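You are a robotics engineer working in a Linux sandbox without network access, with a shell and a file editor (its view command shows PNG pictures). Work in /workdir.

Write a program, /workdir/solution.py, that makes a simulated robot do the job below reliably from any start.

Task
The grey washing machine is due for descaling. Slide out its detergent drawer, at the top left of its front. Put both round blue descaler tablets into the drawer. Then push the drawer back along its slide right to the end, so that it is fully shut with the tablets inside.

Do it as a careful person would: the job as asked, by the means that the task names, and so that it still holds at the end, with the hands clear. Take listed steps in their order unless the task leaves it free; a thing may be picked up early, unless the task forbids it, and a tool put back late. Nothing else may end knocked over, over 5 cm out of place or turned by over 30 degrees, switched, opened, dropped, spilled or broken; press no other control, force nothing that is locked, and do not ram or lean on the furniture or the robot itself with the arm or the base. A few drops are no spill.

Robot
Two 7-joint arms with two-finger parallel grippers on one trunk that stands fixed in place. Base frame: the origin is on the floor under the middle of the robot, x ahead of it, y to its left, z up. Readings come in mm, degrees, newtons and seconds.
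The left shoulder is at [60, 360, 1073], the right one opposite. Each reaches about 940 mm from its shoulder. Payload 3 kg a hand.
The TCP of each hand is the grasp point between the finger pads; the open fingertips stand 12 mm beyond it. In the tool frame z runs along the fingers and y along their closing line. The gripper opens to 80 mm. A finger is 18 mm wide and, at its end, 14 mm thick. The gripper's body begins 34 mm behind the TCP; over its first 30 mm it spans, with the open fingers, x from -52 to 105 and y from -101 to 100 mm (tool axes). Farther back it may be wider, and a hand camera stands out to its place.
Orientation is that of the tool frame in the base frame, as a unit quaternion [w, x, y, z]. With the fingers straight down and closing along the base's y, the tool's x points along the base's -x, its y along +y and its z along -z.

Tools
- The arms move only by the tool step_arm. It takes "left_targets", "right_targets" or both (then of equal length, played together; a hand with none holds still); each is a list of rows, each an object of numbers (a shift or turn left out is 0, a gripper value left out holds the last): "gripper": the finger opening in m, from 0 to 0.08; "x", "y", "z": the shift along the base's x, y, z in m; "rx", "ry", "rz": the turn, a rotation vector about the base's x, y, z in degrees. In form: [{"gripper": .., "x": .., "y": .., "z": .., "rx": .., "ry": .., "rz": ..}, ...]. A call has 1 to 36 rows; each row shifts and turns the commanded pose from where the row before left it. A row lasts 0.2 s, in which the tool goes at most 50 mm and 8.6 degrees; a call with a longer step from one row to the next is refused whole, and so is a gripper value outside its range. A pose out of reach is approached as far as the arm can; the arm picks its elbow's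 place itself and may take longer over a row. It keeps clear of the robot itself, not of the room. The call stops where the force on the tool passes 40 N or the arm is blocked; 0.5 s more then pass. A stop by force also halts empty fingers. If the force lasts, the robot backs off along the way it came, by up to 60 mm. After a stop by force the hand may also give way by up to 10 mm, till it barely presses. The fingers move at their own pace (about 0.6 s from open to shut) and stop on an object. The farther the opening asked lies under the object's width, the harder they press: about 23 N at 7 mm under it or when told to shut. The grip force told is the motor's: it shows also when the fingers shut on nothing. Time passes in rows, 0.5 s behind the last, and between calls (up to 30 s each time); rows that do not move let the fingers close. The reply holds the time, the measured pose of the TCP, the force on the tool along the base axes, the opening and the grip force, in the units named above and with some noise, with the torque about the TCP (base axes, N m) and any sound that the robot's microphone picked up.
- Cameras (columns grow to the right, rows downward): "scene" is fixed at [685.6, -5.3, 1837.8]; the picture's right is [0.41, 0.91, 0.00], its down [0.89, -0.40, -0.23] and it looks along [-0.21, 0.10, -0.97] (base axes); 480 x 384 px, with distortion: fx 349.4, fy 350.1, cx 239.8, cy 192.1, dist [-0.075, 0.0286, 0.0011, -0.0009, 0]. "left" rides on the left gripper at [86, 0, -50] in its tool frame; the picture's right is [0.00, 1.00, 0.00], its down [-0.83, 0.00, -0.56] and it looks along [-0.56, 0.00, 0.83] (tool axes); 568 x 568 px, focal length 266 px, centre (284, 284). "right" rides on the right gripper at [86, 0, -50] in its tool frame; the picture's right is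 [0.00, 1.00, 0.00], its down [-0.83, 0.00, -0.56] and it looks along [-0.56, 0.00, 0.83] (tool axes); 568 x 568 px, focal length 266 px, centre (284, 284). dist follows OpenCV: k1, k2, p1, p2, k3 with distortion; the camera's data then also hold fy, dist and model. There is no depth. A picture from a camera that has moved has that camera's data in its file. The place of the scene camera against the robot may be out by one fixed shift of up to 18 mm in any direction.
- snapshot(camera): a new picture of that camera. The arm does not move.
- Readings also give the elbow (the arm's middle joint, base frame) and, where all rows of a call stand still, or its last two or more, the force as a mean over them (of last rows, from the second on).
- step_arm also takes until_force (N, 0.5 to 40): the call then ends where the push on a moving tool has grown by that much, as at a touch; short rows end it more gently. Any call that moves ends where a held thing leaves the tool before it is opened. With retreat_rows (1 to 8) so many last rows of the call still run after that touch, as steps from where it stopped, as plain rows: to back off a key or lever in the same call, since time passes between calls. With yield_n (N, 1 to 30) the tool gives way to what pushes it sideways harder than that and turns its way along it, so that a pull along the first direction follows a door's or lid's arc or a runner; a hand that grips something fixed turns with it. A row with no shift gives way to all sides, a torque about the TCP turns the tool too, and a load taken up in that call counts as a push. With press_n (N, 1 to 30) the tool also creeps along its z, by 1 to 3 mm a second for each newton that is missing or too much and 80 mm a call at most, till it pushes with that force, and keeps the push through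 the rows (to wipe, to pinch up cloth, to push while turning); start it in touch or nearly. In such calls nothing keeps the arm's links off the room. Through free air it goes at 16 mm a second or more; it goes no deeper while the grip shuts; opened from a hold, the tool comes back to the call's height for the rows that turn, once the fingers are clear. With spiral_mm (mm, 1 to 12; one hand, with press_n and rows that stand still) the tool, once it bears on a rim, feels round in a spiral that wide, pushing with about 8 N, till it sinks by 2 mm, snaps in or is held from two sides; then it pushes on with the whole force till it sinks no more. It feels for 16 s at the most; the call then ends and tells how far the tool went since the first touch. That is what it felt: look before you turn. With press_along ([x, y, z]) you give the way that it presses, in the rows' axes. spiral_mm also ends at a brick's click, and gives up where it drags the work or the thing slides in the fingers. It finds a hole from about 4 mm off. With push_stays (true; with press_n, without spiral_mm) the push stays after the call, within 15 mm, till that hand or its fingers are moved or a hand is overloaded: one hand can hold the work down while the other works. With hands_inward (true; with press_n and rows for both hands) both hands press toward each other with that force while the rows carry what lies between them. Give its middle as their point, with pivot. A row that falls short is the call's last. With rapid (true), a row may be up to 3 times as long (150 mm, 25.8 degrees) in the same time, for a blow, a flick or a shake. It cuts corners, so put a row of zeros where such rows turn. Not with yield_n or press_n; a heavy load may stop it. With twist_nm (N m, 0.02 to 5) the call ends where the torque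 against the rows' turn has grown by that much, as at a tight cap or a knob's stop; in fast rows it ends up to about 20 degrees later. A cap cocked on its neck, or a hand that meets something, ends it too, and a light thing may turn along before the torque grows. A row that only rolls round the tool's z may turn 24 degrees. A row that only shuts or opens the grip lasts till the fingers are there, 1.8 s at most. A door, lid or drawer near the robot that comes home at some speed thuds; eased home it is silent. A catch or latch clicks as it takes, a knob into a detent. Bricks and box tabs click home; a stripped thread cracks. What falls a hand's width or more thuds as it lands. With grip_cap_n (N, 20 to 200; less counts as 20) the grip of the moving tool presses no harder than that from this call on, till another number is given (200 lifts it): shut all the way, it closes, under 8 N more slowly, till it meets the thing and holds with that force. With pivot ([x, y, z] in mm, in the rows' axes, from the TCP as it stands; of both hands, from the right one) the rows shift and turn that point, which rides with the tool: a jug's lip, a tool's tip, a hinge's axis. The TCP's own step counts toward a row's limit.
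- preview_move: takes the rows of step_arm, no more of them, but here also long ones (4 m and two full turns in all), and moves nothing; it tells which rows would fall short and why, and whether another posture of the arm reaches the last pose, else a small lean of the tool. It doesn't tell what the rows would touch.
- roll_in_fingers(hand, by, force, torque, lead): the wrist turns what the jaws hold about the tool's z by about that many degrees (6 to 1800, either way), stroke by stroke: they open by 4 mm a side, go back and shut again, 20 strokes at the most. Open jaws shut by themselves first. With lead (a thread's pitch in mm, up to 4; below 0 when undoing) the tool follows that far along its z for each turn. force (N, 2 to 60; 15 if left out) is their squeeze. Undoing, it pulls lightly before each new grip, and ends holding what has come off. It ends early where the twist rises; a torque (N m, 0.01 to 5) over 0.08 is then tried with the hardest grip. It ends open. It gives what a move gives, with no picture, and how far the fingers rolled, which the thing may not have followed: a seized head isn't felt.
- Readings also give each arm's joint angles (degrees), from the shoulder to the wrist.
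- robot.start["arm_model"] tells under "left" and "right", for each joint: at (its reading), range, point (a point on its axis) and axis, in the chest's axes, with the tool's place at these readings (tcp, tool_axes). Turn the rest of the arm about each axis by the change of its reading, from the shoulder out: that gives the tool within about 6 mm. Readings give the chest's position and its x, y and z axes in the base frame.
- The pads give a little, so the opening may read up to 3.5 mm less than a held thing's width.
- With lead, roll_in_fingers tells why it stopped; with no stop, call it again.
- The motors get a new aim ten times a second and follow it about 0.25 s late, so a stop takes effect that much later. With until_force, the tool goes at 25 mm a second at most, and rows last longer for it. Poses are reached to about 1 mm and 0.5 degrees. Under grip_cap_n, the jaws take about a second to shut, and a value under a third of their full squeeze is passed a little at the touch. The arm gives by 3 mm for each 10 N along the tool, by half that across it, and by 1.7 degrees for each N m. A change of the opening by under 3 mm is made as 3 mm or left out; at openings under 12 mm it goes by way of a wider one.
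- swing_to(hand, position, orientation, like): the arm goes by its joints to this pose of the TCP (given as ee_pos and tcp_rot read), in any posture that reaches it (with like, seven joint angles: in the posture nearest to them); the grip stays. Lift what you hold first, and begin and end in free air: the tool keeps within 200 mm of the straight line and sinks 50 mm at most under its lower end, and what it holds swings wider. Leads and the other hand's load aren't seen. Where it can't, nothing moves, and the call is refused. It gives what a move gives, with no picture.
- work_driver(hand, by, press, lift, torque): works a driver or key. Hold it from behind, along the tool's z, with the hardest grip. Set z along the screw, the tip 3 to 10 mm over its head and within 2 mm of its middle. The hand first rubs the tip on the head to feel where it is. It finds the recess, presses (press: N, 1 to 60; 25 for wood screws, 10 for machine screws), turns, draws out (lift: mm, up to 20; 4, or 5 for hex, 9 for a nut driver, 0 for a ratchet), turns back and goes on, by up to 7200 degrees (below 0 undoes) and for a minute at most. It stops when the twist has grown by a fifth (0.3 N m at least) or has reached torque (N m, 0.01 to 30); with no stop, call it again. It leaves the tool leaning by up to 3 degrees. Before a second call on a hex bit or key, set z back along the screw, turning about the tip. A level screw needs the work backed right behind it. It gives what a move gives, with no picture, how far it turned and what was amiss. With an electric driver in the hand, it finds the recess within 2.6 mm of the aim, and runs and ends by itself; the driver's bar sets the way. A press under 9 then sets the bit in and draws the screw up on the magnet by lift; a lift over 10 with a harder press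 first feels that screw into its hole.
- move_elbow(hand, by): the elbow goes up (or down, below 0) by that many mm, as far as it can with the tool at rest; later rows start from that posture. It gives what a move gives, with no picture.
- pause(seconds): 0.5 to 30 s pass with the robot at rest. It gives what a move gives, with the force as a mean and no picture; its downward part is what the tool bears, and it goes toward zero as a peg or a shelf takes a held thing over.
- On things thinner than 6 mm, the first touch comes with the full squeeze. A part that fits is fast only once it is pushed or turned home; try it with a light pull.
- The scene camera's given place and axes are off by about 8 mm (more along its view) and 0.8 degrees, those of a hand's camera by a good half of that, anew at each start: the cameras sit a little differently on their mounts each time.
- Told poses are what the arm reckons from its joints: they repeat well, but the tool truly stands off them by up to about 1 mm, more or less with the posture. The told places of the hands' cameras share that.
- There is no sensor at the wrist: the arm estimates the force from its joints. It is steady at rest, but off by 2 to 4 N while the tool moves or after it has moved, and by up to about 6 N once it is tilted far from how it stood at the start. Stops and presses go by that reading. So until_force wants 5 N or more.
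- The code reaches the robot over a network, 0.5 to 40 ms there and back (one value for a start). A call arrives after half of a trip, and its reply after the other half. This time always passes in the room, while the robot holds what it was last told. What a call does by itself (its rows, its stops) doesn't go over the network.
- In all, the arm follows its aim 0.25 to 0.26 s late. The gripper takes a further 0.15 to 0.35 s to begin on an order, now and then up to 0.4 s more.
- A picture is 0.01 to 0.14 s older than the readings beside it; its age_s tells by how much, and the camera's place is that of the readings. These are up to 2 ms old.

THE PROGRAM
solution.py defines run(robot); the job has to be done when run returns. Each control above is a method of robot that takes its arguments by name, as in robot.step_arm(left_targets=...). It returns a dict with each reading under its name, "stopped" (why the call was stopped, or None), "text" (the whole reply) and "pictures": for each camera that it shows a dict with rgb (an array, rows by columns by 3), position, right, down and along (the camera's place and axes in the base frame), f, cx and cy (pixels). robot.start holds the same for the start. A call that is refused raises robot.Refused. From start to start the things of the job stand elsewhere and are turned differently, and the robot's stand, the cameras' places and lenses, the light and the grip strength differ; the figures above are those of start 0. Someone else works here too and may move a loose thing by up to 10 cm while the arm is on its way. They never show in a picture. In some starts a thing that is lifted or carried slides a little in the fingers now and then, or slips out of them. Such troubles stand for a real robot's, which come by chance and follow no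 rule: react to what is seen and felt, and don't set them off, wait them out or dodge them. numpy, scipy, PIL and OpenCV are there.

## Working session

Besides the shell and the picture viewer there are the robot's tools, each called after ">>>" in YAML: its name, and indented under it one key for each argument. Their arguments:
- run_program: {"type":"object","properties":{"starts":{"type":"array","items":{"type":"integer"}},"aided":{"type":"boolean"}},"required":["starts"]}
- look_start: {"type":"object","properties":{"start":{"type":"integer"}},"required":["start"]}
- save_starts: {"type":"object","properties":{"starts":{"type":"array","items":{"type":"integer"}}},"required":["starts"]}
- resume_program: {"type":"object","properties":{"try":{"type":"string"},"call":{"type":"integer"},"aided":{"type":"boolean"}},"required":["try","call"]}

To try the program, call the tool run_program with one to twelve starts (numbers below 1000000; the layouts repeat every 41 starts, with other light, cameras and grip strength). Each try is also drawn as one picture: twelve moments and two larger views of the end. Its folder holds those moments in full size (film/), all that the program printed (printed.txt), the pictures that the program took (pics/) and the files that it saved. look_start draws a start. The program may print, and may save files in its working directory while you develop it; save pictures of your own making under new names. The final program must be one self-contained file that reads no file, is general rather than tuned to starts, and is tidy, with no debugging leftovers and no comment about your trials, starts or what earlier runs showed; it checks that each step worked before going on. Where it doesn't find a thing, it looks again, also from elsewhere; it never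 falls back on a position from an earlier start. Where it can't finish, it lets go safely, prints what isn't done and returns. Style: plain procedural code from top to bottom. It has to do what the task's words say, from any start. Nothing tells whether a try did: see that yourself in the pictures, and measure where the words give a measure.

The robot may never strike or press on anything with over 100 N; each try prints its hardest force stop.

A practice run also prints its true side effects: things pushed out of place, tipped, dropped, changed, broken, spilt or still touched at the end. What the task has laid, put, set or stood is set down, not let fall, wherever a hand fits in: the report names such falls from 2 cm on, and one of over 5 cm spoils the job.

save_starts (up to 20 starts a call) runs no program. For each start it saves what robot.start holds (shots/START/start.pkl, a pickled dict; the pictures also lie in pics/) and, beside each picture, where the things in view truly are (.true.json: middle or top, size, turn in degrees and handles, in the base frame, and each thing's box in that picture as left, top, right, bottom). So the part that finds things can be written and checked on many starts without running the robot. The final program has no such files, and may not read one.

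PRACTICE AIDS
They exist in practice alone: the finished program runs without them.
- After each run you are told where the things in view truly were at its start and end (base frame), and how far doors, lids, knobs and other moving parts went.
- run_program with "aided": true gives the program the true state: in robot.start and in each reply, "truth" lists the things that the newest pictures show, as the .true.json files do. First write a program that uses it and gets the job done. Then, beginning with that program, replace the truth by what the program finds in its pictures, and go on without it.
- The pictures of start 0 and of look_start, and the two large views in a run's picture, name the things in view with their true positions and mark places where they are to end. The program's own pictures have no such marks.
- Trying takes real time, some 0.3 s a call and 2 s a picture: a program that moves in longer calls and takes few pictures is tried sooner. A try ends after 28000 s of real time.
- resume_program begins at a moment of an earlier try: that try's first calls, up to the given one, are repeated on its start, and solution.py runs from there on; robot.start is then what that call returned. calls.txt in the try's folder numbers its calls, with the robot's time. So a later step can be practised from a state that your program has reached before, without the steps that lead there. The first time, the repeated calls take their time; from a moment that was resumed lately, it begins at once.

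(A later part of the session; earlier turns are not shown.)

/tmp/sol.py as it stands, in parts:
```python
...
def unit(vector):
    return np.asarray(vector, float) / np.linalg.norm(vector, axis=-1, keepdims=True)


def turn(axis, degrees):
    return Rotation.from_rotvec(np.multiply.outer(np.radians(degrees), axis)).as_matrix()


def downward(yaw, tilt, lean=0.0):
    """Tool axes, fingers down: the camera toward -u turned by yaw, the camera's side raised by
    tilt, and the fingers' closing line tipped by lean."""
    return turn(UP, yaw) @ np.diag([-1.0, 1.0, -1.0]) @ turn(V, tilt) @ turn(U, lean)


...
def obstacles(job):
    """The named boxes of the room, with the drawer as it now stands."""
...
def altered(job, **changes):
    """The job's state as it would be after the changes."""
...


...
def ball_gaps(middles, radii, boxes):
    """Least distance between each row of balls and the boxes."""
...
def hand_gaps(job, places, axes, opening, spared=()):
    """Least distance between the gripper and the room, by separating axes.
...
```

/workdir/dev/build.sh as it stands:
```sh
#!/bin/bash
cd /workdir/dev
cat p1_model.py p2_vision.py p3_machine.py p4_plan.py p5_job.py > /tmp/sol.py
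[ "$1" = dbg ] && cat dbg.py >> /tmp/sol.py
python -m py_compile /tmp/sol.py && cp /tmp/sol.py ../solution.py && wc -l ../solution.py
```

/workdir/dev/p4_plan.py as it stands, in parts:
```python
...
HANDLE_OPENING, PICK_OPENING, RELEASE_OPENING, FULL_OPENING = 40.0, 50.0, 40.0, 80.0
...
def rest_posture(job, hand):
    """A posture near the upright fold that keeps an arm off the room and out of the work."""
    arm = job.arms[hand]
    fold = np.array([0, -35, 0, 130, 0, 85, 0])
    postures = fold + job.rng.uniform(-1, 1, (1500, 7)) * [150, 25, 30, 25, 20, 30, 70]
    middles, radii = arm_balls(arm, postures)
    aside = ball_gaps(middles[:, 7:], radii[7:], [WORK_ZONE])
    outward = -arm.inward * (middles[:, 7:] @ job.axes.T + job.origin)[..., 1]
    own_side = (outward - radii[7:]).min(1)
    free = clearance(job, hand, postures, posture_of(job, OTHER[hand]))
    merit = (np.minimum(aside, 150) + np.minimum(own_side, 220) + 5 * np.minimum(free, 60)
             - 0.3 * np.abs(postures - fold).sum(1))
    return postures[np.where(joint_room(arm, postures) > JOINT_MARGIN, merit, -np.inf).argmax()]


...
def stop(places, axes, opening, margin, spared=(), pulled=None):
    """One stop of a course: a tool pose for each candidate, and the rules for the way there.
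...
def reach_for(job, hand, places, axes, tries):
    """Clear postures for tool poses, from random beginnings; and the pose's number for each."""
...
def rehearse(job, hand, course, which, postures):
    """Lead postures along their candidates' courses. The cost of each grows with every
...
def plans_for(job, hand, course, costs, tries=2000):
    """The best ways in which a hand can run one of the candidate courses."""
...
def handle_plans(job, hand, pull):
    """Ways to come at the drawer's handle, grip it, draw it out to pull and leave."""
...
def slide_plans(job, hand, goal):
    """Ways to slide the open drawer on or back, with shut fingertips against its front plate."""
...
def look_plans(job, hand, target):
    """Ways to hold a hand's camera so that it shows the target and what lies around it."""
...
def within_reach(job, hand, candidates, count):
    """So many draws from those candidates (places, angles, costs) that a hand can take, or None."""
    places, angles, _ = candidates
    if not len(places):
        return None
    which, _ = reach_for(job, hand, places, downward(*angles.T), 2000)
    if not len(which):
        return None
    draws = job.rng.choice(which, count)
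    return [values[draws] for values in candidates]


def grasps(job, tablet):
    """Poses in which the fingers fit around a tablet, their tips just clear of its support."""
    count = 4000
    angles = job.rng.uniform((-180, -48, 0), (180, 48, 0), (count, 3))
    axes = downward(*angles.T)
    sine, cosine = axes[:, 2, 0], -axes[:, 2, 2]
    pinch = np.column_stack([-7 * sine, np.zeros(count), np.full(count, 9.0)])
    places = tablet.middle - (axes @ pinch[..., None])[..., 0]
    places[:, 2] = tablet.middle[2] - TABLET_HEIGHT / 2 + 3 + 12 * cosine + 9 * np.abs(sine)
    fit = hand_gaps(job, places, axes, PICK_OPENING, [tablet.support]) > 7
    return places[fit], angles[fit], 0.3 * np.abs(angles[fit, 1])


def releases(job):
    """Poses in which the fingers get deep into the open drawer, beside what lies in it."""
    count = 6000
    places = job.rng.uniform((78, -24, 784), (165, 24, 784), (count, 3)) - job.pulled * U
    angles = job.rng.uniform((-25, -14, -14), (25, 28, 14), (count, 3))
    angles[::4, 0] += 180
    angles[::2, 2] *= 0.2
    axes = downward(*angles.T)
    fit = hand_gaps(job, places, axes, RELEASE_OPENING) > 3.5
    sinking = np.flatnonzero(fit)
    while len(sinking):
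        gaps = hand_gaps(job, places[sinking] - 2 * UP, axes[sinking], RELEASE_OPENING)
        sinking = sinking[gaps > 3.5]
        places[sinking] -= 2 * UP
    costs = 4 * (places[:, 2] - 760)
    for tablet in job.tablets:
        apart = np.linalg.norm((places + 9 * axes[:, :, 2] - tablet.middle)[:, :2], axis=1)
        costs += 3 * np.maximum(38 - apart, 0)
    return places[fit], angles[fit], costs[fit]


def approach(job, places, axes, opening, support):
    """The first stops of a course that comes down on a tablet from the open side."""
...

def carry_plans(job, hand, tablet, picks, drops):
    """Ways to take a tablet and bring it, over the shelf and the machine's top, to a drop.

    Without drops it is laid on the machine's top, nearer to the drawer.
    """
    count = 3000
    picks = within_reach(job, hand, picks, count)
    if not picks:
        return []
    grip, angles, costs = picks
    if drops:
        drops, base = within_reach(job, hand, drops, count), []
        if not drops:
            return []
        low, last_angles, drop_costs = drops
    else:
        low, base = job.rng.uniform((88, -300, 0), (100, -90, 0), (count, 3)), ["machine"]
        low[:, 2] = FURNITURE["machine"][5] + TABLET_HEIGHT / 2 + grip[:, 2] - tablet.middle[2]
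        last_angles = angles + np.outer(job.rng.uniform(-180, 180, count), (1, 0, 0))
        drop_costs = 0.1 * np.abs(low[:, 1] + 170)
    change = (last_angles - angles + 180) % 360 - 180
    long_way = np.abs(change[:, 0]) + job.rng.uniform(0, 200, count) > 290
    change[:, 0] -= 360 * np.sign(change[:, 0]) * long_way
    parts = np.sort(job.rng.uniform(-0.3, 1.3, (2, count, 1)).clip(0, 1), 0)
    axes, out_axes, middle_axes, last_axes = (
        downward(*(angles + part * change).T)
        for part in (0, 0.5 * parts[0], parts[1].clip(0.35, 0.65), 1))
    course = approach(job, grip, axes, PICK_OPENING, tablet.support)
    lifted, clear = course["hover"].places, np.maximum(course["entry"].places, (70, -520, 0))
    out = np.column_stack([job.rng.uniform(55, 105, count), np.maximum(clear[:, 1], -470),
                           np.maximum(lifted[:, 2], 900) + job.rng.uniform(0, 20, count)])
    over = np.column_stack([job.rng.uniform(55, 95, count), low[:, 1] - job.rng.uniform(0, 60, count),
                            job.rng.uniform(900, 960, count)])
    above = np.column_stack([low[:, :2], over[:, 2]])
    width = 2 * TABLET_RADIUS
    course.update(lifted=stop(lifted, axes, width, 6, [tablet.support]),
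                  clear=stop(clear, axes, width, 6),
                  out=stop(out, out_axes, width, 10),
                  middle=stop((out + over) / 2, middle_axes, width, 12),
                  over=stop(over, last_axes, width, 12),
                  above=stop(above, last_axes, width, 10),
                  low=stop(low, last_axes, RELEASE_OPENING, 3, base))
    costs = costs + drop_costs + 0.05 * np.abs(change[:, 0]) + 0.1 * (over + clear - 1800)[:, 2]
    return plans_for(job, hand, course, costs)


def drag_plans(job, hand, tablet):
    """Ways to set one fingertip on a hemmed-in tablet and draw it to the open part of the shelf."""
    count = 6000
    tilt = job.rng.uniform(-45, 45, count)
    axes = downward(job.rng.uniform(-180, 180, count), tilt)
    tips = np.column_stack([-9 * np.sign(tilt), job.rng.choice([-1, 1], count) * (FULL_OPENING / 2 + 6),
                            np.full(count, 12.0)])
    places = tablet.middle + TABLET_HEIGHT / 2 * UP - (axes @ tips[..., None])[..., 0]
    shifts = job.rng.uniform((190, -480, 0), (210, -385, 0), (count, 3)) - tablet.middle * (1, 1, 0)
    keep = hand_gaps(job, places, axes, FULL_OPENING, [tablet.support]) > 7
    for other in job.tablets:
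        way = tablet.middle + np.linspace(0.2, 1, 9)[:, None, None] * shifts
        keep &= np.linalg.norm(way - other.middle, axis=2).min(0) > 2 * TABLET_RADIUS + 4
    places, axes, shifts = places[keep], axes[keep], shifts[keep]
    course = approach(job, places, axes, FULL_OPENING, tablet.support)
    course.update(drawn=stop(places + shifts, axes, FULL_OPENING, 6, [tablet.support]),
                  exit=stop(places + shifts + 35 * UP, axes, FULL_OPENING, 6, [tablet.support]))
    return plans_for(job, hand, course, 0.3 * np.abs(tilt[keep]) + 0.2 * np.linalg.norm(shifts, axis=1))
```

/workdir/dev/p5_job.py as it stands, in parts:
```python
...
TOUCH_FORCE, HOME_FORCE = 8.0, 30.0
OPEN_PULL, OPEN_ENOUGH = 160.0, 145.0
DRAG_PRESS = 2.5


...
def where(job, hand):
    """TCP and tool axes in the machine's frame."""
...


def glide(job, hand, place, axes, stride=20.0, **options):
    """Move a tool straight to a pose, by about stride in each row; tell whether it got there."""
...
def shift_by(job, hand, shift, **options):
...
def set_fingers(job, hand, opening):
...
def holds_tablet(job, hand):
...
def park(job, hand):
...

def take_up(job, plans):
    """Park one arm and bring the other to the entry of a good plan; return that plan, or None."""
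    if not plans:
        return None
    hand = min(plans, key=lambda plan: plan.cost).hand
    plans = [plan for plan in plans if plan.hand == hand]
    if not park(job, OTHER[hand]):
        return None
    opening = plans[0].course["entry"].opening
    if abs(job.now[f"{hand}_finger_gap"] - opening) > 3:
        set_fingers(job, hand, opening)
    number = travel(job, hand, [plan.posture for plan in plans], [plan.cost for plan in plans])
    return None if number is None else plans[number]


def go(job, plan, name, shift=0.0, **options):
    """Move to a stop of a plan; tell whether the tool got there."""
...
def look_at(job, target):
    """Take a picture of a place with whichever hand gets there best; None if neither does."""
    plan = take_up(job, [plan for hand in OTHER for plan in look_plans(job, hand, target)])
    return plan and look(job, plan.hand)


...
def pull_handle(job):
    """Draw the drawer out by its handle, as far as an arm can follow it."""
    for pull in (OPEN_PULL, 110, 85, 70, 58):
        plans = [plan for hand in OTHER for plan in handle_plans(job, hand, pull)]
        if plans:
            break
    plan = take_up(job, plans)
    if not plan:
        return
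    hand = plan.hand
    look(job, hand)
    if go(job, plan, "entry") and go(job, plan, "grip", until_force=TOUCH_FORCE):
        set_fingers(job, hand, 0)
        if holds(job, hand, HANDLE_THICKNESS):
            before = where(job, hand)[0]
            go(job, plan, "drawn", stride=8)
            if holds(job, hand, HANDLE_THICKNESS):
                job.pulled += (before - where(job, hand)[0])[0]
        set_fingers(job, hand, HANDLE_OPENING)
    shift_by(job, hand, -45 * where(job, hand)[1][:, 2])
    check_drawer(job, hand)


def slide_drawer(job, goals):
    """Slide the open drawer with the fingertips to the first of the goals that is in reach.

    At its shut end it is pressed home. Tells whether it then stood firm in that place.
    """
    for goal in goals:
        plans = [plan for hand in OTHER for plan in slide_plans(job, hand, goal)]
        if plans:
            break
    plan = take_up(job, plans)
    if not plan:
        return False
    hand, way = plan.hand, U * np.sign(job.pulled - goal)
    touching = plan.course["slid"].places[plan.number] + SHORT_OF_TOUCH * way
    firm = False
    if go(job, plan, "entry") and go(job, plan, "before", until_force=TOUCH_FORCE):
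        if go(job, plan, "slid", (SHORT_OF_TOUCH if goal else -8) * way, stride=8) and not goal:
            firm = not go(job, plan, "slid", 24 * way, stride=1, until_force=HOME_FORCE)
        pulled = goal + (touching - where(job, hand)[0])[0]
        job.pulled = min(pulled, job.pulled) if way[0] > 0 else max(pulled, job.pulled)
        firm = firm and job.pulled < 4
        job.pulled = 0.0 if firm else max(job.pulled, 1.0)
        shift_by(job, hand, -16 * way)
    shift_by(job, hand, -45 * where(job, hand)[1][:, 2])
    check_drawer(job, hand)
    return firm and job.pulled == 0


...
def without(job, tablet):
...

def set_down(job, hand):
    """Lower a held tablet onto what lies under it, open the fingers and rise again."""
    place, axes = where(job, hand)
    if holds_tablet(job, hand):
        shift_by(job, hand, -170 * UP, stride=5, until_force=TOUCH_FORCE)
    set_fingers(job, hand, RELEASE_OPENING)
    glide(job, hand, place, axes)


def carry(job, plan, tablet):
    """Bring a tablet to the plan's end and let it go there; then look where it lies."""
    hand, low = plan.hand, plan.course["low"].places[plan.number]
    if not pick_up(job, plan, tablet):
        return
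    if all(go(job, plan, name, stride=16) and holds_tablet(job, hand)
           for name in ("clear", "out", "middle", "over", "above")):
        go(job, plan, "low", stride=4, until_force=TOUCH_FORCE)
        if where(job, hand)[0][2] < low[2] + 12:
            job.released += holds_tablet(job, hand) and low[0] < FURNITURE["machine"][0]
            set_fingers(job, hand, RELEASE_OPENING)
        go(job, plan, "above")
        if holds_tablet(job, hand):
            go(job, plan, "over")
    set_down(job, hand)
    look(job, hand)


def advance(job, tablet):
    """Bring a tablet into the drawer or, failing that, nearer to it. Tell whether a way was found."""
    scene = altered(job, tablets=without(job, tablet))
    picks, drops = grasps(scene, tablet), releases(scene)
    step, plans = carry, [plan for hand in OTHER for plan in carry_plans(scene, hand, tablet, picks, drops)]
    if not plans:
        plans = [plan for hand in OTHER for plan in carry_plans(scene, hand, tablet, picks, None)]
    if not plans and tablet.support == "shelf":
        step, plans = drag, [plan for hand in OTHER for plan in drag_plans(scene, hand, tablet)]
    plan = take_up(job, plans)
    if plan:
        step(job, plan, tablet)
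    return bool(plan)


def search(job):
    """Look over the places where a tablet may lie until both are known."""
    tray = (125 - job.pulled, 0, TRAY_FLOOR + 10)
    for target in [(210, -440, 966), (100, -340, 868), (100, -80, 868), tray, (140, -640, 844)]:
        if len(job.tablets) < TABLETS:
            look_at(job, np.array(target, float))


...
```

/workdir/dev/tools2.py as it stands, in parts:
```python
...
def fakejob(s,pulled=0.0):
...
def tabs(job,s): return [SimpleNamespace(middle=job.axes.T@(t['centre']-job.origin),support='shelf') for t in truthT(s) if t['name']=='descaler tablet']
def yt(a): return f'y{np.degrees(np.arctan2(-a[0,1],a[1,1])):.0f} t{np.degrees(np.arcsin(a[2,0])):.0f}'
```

```bash
cd /workdir && python - <<'EOF'
s=open('dev/p4_plan.py').read()
a=s.index('def carry_plans('); b=s.index('def drag_plans(')
s=s[:a]+'''def carry_plans(job, hand, tablet, picks, drops):
    """Ways to take a tablet and bring it, low over the shelf and the machine's top, to a drop.

    Without drops it is laid on the machine's top, nearer to the drawer.
    """
    count, draw, top = 3000, job.rng.uniform, FURNITURE["machine"][5]
    picks = within_reach(job, hand, picks, count)
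    if not picks:
        return []
    grip, angles, costs = picks
    if drops:
        drops, base = within_reach(job, hand, drops, count), []
        if not drops:
            return []
        low, last_angles, drop_costs = drops
    else:
        low, base = draw((88, -300, 0), (100, -90, 0), (count, 3)), ["machine"]
        low[:, 2] = top + TABLET_HEIGHT / 2 + grip[:, 2] - tablet.middle[2]
        last_angles = angles + np.outer(draw(-180, 180, count), (1, 0, 0))
        drop_costs = 0.1 * np.abs(low[:, 1] + 170)
    change = (last_angles - angles + 180) % 360 - 180
    long_way = np.abs(change[:, 0]) + draw(0, 200, count) > 290
    change[:, 0] -= 360 * np.sign(change[:, 0]) * long_way
    parts = np.maximum.accumulate(draw((-0.5, -0.5, 0), (2, 1.5, 3), (count, 3)).clip(0, 1), 1)
    axes, turned_axes, out_axes, down_axes, last_axes = (
        downward(*(angles.T + part * change.T)) for part in (0, *parts.T, 1))

    course = approach(job, grip, axes, PICK_OPENING, tablet.support)
    lifted = course["hover"].places
    edge = np.array(FURNITURE[tablet.support][0:6:2]) + 28
    clear = np.maximum(lifted + draw((-110, -70, 0), (0, 30, 20), (count, 3)), edge)
    turned = clear + np.outer(90 * draw(0, 1, count) ** 4, UP)
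    out = np.column_stack([draw(70, 110, count), np.maximum(clear[:, 1], -450), turned[:, 2]])
    height = top + 30 + 70 * draw(0, 1, count) ** 2
    over = np.column_stack([draw(62, 100, count), low[:, 1] - draw(0, 30, count), height])
    down = out + draw(0, 0.4, (count, 1)) * (over - out)
    down[:, 2] = height
    above = np.column_stack([low[:, :2], height])
    width = 2 * TABLET_RADIUS
    course.update(lifted=stop(lifted, axes, width, 6, [tablet.support]),
                  clear=stop(clear, axes, width, 6),
                  turned=stop(turned, turned_axes, width, 8),
                  out=stop(out, out_axes, width, 8),
                  down=stop(down, down_axes, width, 8),
                  over=stop(over, last_axes, width, 8),
                  above=stop(above, last_axes, width, 8),
                  low=stop(low, last_axes, RELEASE_OPENING, 3, base))
    costs = (costs + drop_costs + 0.05 * np.abs(change[:, 0]) * (2 - parts[:, 0])
             + 0.2 * (out - lifted)[:, 2] + 0.6 * (height - top) + 0.1 * np.abs(down - out)[:, 1])
    return plans_for(job, hand, course, costs)


'''+s[b:]
s=s.replace('''    places, angles, _ = candidates
    if not len(places):''','''    places, angles, costs = candidates
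    if not len(places):''')
s=s.replace('''    draws = job.rng.choice(which, count)
''','''    chances = 1 / (costs[which] - costs[which].min() + 6)
    draws = job.rng.choice(which, count, p=chances / chances.sum())
''')
s=s.replace("TABLET_HEIGHT / 2 + 3 + 12 * cosine","TABLET_HEIGHT / 2 + 1.3 + 12 * cosine")
s=s.replace("return places[fit], angles[fit], 0.3 * np.abs(angles[fit, 1])","return places[fit], angles[fit], 0.6 * np.abs(angles[fit, 1])")
s=s.replace('''    merit = (np.minimum(aside, 150) + np.minimum(own_side, 220) + 5 * np.minimum(free, 60)
             - 0.3 * np.abs(postures - fold).sum(1))''','''    off_furniture = ball_gaps(middles[:, 7:], radii[7:], FURNITURE.values())
    merit = (np.minimum(aside, 150) + np.minimum(own_side, 220) + np.minimum(off_furniture, 220)
             + 5 * np.minimum(free, 60) - 0.3 * np.abs(postures - fold).sum(1))''')
open('dev/p4_plan.py','w').write(s)
s=open('dev/p5_job.py').read()
s=s.replace('''for name in ("clear", "out", "middle", "over", "above")):''','''for name in ("clear", "turned", "out", "down", "over", "above")):''')
s=s.replace('''    place, axes = where(job, hand)
    if holds_tablet(job, hand):
        shift_by(job, hand, -170 * UP, stride=5, until_force=TOUCH_FORCE)
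    set_fingers(job, hand, RELEASE_OPENING)
    glide(job, hand, place, axes)
''','''    if holds_tablet(job, hand):
        place, axes = where(job, hand)
        shift_by(job, hand, -170 * UP, stride=5, until_force=TOUCH_FORCE)
        set_fingers(job, hand, RELEASE_OPENING)
        glide(job, hand, place, axes)
''').replace('"""Lower a held tablet onto','"""Lower a tablet that is still held onto')
s=s.replace('''        if holds_tablet(job, hand):
            set_down(job, hand)
        park(job, hand)''','''        set_down(job, hand)
        park(job, hand)''')
open('dev/p5_job.py','w').write(s)
s=open('dev/t17.py').read()
s=s.replace('''z{c[last].places[n][2]:.0f}\'''','''z{c[last].places[n][2]:.0f}\'+(f' h{c["over"].places[n][2]:.0f}' if "over" in c else '')''')
open('dev/t17.py','w').write(s)
EOF
export OMP_NUM_THREADS=1 OPENBLAS_NUM_THREADS=1; (timeout 560 python dev/t17.py 0 2 5 8 10 11 14 16 20 21 > /tmp/a.txt 2>&1 &  timeout 560 python dev/t17.py 25 26 27 31 32 33 34 35 36 39 > /tmp/b.txt 2>&1; wait); cat /tmp/a.txt /tmp/b.txt
```

```text
0 L[-452.  -20.] 
   [ 219. -511.] n1250 | left 8/125 y-26 t-22>y5 t4 z768 h904 | right -
   [ 254. -412.] n22 | left 8/184 y-156 t46>y-1 t8 z766 h946 | right - 29.7
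2 L[-452.  -20.] 
   [ 180. -478.] n3106 | left 8/130 y-19 t-31>y7 t13 z768 h908 | right -
   [ 277. -427.] n12 | left - | right - | relay - | drag  left 8/26 y-59 t-13>y-59 t-13 z1021 right 8/18 y-56 t1>y-56 t1 z1020 25.9
5 L[-674. -233.] 
   [ 240. -457.] n607 | left - | right 8/122 y19 t-8>y9 t2 z768 h893
   [ 260. -395.] n2 | left - | right - | relay - | drag  left - right 8/16 y112 t4>y112 t4 z1020 11.5
8 L[-674. -433.] 
   [ 257. -354.] n0 | left - | right - | relay - | drag  left - right -
   [ 267. -417.] n18 | left - | right - | relay 1/168 y-51 t0>y7 t0 z875 h951 at [  93. -290.] left 1/182 y-6 t-17>y1 t-8 z780 h894 right - 13.2
10 L[-624. -383.] 
   [ 253. -472.] n487 | left 8/150 y-17 t-30>y-6 t1 z770 h892 | right -
   [ 275. -401.] n2 | left - | right - | relay - | drag  left 8/72 y177 t42>y177 t42 z1022 right 8/20 y111 t4>y111 t4 z1020 11.2
11 L[-675. -533.] 
   [ 171. -376.] n1311 | left - | right - | relay 8/67 y4 t-26>y23 t-26 z878 h895 at [  89. -246.] left - right -
   [ 221. -535.] n1067 | left - | right - | relay 8/82 y138 t29>y178 t29 z878 h920 at [  88. -276.] left - right - 43.5
14 L[-674. -333.] 
   [ 240. -380.] n124 | left 8/206 y19 t-45>y14 t-5 z776 h912 | right 8/190 y43 t-24>y8 t-4 z780 h911
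   [ 255. -488.] n344 | left - | right 8/177 y4 t-15>y8 t-4 z780 h910 21.0
16 L[-624. -383.] 
   [ 208. -499.] n1619 | left 8/120 y-44 t-22>y-9 t8 z766 h897 | right -
   [ 264. -411.] n13 | left - | right - | relay - | drag  left 8/33 y-9 t-34>y-9 t-34 z1022 right 8/18 y109 t-3>y109 t-3 z1020 11.7
20 L[-724. -484.] 
   [ 181. -533.] n2512 | left - | right - | relay 8/73 y-15 t-30>y-5 t-30 z878 h904 at [  92. -292.] left - right -
   [ 206. -385.] n707 | left - | right - | relay 8/80 y3 t-38>y21 t-38 z878 h899 at [  96. -253.] left - right - 36.8
21 L[-675. -533.] 
   [ 187. -412.] n1549 | left - | right - | relay 8/83 y52 t-17>y16 t-17 z877 h916 at [  89. -270.] left - right -
   [ 245. -450.] n671 | left - | right - | relay 8/95 y-5 t-16>y17 t-16 z877 h895 at [  99. -266.] left - right - 43.5
25 L[-674. -233.] 
   [ 183. -506.] n2446 | left 8/147 y-52 t-47>y9 t5 z766 h924 | right 8/98 y-12 t-1>y-14 t13 z766 h898
   [ 265. -392.] n0 | left - | right - | relay - | drag  left - right 8/19 y113 t2>y113 t2 z1020 16.6
26 L[-674. -232.] 
   [ 228. -531.] n897 | left - | right 8/97 y-24 t-0>y-7 t7 z764 h898
   [ 264. -351.] n0 | left - | right - | relay - | drag  left - right - 9.8
27 L[-675. -533.] 
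   [ 233. -447.] n956 | left - | right - | relay 8/107 y6 t-13>y16 t-13 z877 h904 at [  92. -292.] left - right -
   [ 242. -519.] n616 | left - | right - | relay 8/97 y-32 t-20>y-6 t-20 z878 h898 at [  97. -283.] left - right - 45.9
31 L[-624. -483.] 
   [ 201. -489.] n1980 | left 8/167 y-17 t-13>y1 t-8 z780 h923 | right -
   [ 262. -444.] n257 | left 3/207 y8 t-29>y-9 t-6 z780 h908 | right - 13.4
32 L[-402.  -70.] 
   [ 183. -523.] n2217 | left 8/114 y-34 t-7>y-8 t7 z764 h893 | right -
   [ 185. -414.] n1686 | left 8/128 y-86 t1>y-2 t5 z768 h937 | right - 20.2
33 L[-674. -433.] 
   [ 225. -516.] n1036 | left - | right - | relay 8/60 y-6 t-8>y-3 t-8 z876 h906 at [  89. -263.] left 1/206 y-144 t44>y-167 t27 z782 h931 right -
   [ 236. -348.] n0 | left - | right - | relay - | drag  left - right - 23.6
34 L[-624. -233.] 
   [ 206. -385.] n765 | left 8/125 y16 t-21>y-5 t3 z768 h897 | right 8/117 y29 t-11>y-7 t7 z764 h921
   [ 284. -428.] n0 | left - | right - | relay - | drag  left 3/82 y156 t43>y156 t43 z1022 right 8/28 y-39 t-13>y-39 t-13 z1021 16.4
35 L[-724. -484.] 
   [ 179. -525.] n2732 | left - | right - | relay 8/74 y36 t-21>y8 t-21 z878 h927 at [  97. -299.] left - right -
   [ 194. -410.] n1493 | left - | right - | relay 8/66 y41 t-27>y-6 t-27 z878 h905 at [  99. -246.] left - right - 39.9
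36 L[-624. -133.] 
   [ 197. -399.] n1241 | left 8/122 y23 t-33>y9 t5 z766 h924 | right 8/165 y22 t-2>y8 t10 z768 h900
   [ 281. -416.] n6 | left - | right - | relay - | drag  left - right 8/43 y-55 t-5>y-55 t-5 z1020 13.5
39 L[-624. -383.] 
   [ 246. -462.] n723 | left 8/146 y-3 t-32>y9 t5 z766 h905 | right -
   [ 288. -400.] n0 | left - | right - | relay - | drag  left - right 8/30 y-53 t-7>y-53 t-7 z1020 9.4
```

```bash
cd /workdir && python - <<'EOF'
s=open('dev/p4_plan.py').read()
s=s.replace('''    over = np.column_stack([draw(62, 100, count), low[:, 1] - draw(0, 30, count), height])
''','''    over = np.column_stack([draw(55, 100, count), low[:, 1] - draw(0, 45, count), height])
    stretch = draw(-25, 35, count).clip(0)
    stretched = turn(unit(np.cross(over - job.arms[hand].points[1], UP)) * stretch[:, None], 1)
''')
s=s.replace('down=stop(down, down_axes, width, 8)','down=stop(down, stretched @ down_axes, width, 8)').replace('over=stop(over, last_axes, width, 8)','over=stop(over, stretched @ last_axes, width, 8)')
s=s.replace('''(2 - parts[:, 0])
''','''(2 - parts[:, 0]) + 0.3 * stretch
''')
open('dev/p4_plan.py','w').write(s)
EOF
cat > dev/t23.py <<'EOF'
exec(open('dev/tools2.py').read())
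import sys
np.set_printoptions(precision=0)
_p=plans_for
def plans_for(job,hand,course,costs,tries=2000):
    e=course['entry']; which,post=reach_for(job,hand,e.places,e.axes,tries)
    print('  ',hand,'cands',len(costs),'entry ok',len(which),end=' ')
    names=list(course)
    for k in range(1,len(names)+1):
        print(names[k-1],np.isfinite(rehearse(job,hand,{n:course[n] for n in names[:k]},which,post)).sum(),end=' ')
    print()
    t=course['touch']; g=hand_gaps(job,t.places,t.axes,80,['shelf'])
    B=np.stack([t.places-b*t.axes[:,:,2] for b in (135,175,215,258)],1); bg=ball_gaps(B,np.full(4,49.),obstacles(job).values())
    if hand=='left':
      for i in np.argsort(-np.minimum(g,bg-9))[:6]: print('      ',yt(t.axes[i]),t.places[i],g[i].round(),bg[i].round())
    return []
for s in (8,26,33):
    job=fakejob(s,160); job.rests={h:rest_posture(job,h) for h in OTHER}
    T=sorted(tabs(job,s),key=lambda t:-t.middle[1]); print(s,T[0].middle)
    for h in OTHER: drag_plans(job,h,T[0])
EOF
export OMP_NUM_THREADS=1 OPENBLAS_NUM_THREADS=1; (timeout 560 python dev/t17.py 11 14 20 31 33 > /tmp/a.txt 2>&1 &  python dev/t23.py; wait); cat /tmp/a.txt
```

```text
8 [ 257. -354.  966.]
   left cands 7 entry ok 0 entry 0 hover 0 touch 0 drawn 0 exit 0 
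       y98 t-33 [ 211. -360.  987.] 10.0 41.0
       y101 t-35 [ 211. -362.  987.] 9.0 33.0
       y97 t-32 [ 211. -359.  987.] 9.0 42.0
       y90 t-35 [ 211. -354.  987.] 8.0 56.0
       y89 t-36 [ 211. -353.  987.] 7.0 56.0
       y86 t-36 [ 211. -350.  987.] 7.0 54.0
   right cands 11 entry ok 1460 entry 938 hover 938 touch 937 drawn 936 exit 929 
26 [ 264. -351.  966.]
   left cands 0 entry ok 0 entry 0 hover 0 touch 0 drawn 0 exit 0 
11 L[-675. -533.] 
   [ 171. -376.] n1311 | left 8/184 y7 t-34>y-5 t-1 z772 h932 | right -
   [ 221. -535.] n1099 | left 8/198 y-6 t-34>y-7 t-5 z776 h914 | right - 11.6
14 L[-674. -333.] 
   [ 240. -380.] n124 | left 8/173 y17 t-47>y-7 t7 z764 h910 | right 8/187 y46 t-23>y8 t-4 z780 h931
   [ 255. -488.] n390 | left - | right 8/170 y-13 t-22>y-23 t15 z780 h905 20.4
20 L[-724. -484.] 
   [ 181. -533.] n2512 | left 1/286 y-7 t-46>y-17 t-8 z782 h950 | right -
   [ 206. -385.] n724 | left - | right - | relay 8/78 y35 t-25>y20 t-25 z878 h918 at [  96. -250.] left 6/186 y26 t-27>y-5 t-1 z772 h910 right - 22.6
31 L[-624. -483.] 
   [ 201. -489.] n1980 | left 8/118 y-7 t-24>y-8 t7 z764 h898 | right -
   [ 262. -444.] n257 | left 8/150 y14 t-30>y4 t9 z766 h907 | right - 14.2
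33 L[-674. -433.] 
   [ 225. -516.] n1036 | left 8/155 y-5 t-37>y-2 t11 z766 h936 | right -
   [ 236. -348.] n0 | left - | right - | relay - | drag  left - right - 6.4Traceback (most recent call last):
  File "/workdir/dev/t23.py", line 20, in <module>
    for h in OTHER: drag_plans(job,h,T[0])
                    ~~~~~~~~~~^^^^^^^^^^^^
  File "/workdir/dev/p4_plan.py", line 334, in drag_plans
    return plans_for(job, hand, course, 0.3 * np.abs(tilt[keep]) + 0.2 * np.linalg.norm(shifts, axis=1))
  File "/workdir/dev/t23.py", line 12, in plans_for
    t=course['touch']; g=hand_gaps(job,t.places,t.axes,80,['shelf'])
                         ~~~~~~~~~^^^^^^^^^^^^^^^^^^^^^^^^^^^^^^^^^^
  File "/workdir/dev/p1_model.py", line 213, in hand_gaps
    if name == "machine" or ball_gaps(places[None], np.full(len(places), 230), [box]) < 0}
                            ~~~~~~~~~^^^^^^^^^^^^^^^^^^^^^^^^^^^^^^^^^^^^^^^^^^^^^^^^
  File "/workdir/dev/p1_model.py", line 200, in ball_gaps
    return (corner(corner(u, v) - rounds, z) - radii[:, None]).min((1, 2))
           ~~~~~~~~~~~~~~~~~~~~~~~~~~~~~~~~~~~~~~~~~~~~~~~~~~~~~~~^^^^^^^^
    return umr_minimum(a, axis, None, out, keepdims, initial, where)
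ValueError: zero-size array to reduction operation minimum which has no identity
```

```bash
cd /workdir && python - <<'EOF'
s=open('dev/p4_plan.py').read()
a=s.index('def drag_plans(')
s=s[:a]+'''def drag_plans(job, hand, tablet):
    """Ways to set one fingertip on a hemmed-in tablet and draw it to the open part of the shelf."""
    count, draw = 20000, job.rng.uniform
    tilt, aside = draw(-45, 58, count), draw((-7, -7, 0), (2, 2, 0), (count, 3))
    axes = downward(draw(-180, 180, count), tilt)
    finger = job.rng.choice([-1, 1], count) * (FULL_OPENING / 2 + 6)
    tips = np.column_stack([-9 * np.sign(tilt), finger, np.full(count, 12.0)])
    places = tablet.middle + aside + TABLET_HEIGHT / 2 * UP - (axes @ tips[..., None])[..., 0]
    shifts = draw((190, -470, 0), (210, -395, 0), (count, 3)) - tablet.middle * (1, 1, 0)
    costs = 0.3 * np.abs(tilt) + 0.2 * np.linalg.norm(shifts, axis=1) + np.linalg.norm(aside, axis=1)
    keep = hand_gaps(job, places, axes, FULL_OPENING, [tablet.support]) > 7
    for other in job.tablets:
        way = tablet.middle + np.linspace(0.2, 1, 9)[:, None, None] * shifts
        keep &= np.linalg.norm(way - other.middle, axis=2).min(0) > 2 * TABLET_RADIUS + 4
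    keep = np.repeat(np.flatnonzero(keep), 5)
    places, axes, drawn = places[keep], axes[keep], (places + shifts)[keep]
    course = approach(job, places, axes, FULL_OPENING, tablet.support)
    course.update(drawn=stop(drawn, axes, FULL_OPENING, 6, [tablet.support]),
                  exit=stop(drawn + 30 * UP, axes, FULL_OPENING, 6, [tablet.support]))
    return plans_for(job, hand, course, costs[keep])
'''
s=s.replace("chances = 1 / (costs[which] - costs[which].min() + 6)","chances = (costs[which] - costs[which].min() + 8) ** -2.0")
s=s.replace('''        gaps = hand_gaps(job, places[sinking] - 2 * UP, axes[sinking], RELEASE_OPENING)
        sinking = sinking[gaps > 3.5]
        places[sinking] -= 2 * UP''','''        sinking = sinking[hand_gaps(job, places[sinking] - UP, axes[sinking], RELEASE_OPENING) > 3.5]
        places[sinking] -= UP''')
open('dev/p4_plan.py','w').write(s)
s=open('dev/p5_job.py').read()
s=s.replace('''        go(job, plan, "low", stride=4, until_force=TOUCH_FORCE)
''','''        go(job, plan, "low", -2 * UP, stride=4.5, until_force=TOUCH_FORCE)
''')
a=s.index('def advance('); b=s.index('def search(')
s=s[:a]+'''def advance(job, tablet):
    """Bring a tablet into the drawer or, where that is awkward, nearer to it or into the open.

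    Tells whether a way was found.
    """
    scene = altered(job, tablets=without(job, tablet))
    picks = grasps(scene, tablet)
    step, plans = carry, by_either(carry_plans, scene, tablet, picks, releases(scene))
    if tablet.support != "machine" and not any(plan.cost < AWKWARD for plan in plans):
        plans = by_either(carry_plans, scene, tablet, picks, None) or plans
    if tablet.support == "shelf" and not any(plan.cost < AWKWARD for plan in plans):
        drags = by_either(drag_plans, scene, tablet) if tablet.middle[0] > 225 or not plans else []
        step, plans = (drag, drags) if drags else (step, plans)
    plan = take_up(job, plans)
    if plan:
        step(job, plan, tablet)
    return bool(plan)


'''+s[b:]
s=s.replace("DRAG_PRESS = 2.5","DRAG_PRESS = 2.5\nAWKWARD = 160.0")
s=s.replace("[plan for hand in OTHER for plan in look_plans(job, hand, target)]","by_either(look_plans, job, target)")
s=s.replace("[plan for hand in OTHER for plan in handle_plans(job, hand, pull)]","by_either(handle_plans, job, pull)")
s=s.replace("[plan for hand in OTHER for plan in slide_plans(job, hand, goal)]","by_either(slide_plans, job, goal)")
s=s.replace('''def take_up(job''','''def by_either(planner, job, *arguments):
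    return [plan for hand in OTHER for plan in planner(job, hand, *arguments)]


def take_up(job''')
open('dev/p5_job.py','w').write(s)
EOF
export OMP_NUM_THREADS=1 OPENBLAS_NUM_THREADS=1; (timeout 560 python dev/t17.py 11 14 20 31 > /tmp/a.txt 2>&1 &  python dev/t23.py; wait); cat /tmp/a.txt
```

```text
8 [ 257. -354.  966.]
   left cands 515 entry ok 1147 entry 1144 hover 0 touch 0 drawn 0 exit 0 
       y108 t-29 [ 206. -373.  987.] 15.0 27.0
       y108 t-29 [ 206. -373.  987.] 15.0 27.0
       y108 t-29 [ 206. -373.  987.] 15.0 27.0
       y108 t-29 [ 206. -373.  987.] 15.0 27.0
       y108 t-29 [ 206. -373.  987.] 15.0 27.0
       y100 t-30 [ 205. -366.  987.] 14.0 42.0
   right cands 510 entry ok 1235 entry 881 hover 658 touch 643 drawn 609 exit 609 
26 [ 264. -351.  966.]
   left cands 150 entry ok 0 entry 0 hover 0 touch 0 drawn 0 exit 0 
       y100 t-30 [ 212. -363.  987.] 10.0 35.0
       y100 t-30 [ 212. -363.  987.] 10.0 35.0
       y100 t-30 [ 212. -363.  987.] 10.0 35.0
       y100 t-30 [ 212. -363.  987.] 10.0 35.0
       y100 t-30 [ 212. -363.  987.] 10.0 35.0
       y108 t-29 [ 213. -370.  987.] 10.0 20.0
   right cands 145 entry ok 1242 entry 859 hover 711 touch 701 drawn 663 exit 661 
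33 [ 236. -348.  966.]
   left cands 1380 entry ok 1032 entry 988 hover 336 touch 258 drawn 257 exit 257 
       y-92 t50 [ 185. -356.  987.] 14.0 65.0
       y-92 t50 [ 185. -356.  987.] 14.0 65.0
       y-92 t50 [ 185. -356.  987.] 14.0 65.0
       y-92 t50 [ 185. -356.  987.] 14.0 65.0
       y-92 t50 [ 185. -356.  987.] 14.0 65.0
       y-96 t52 [ 184. -354.  987.] 14.0 61.0
   right cands 1325 entry ok 1087 entry 885 hover 804 touch 788 drawn 769 exit 768 
11 L[-675. -533.] 
   [ 171. -376.] n1311 | left 3/232 y24 t-41>y15 t-11 z784 h954 | right -
   [ 221. -535.] n1099 | left 8/186 y3 t-40>y2 t-10 z779 h908 | right - 12.2
14 L[-674. -333.] 
   [ 240. -380.] n124 | left 8/173 y19 t-47>y-7 t7 z764 h910 | right 8/182 y46 t-23>y8 t-4 z779 h912
   [ 255. -488.] n390 | left - | right 8/176 y10 t-15>y8 t-4 z779 h907 21.2
20 L[-724. -484.] 
   [ 181. -533.] n2512 | left 1/295 y-7 t-46>y1 t-10 z781 h936 | right -
   [ 206. -385.] n724 | left - | right - | relay 8/68 y45 t-21>y6 t-21 z878 h892 at [  94. -238.] left 7/195 y-20 t-30>y-5 t-1 z772 h899 right - 21.3
31 L[-624. -483.] 
   [ 201. -489.] n1980 | left 8/127 y-17 t-18>y-7 t7 z764 h920 | right -
   [ 262. -444.] n257 | left 8/169 y16 t-29>y-8 t7 z764 h900 | right - 13.6
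```

```bash
cd /workdir && dev/build.sh dbg
```

```text
1289 ../solution.py
```

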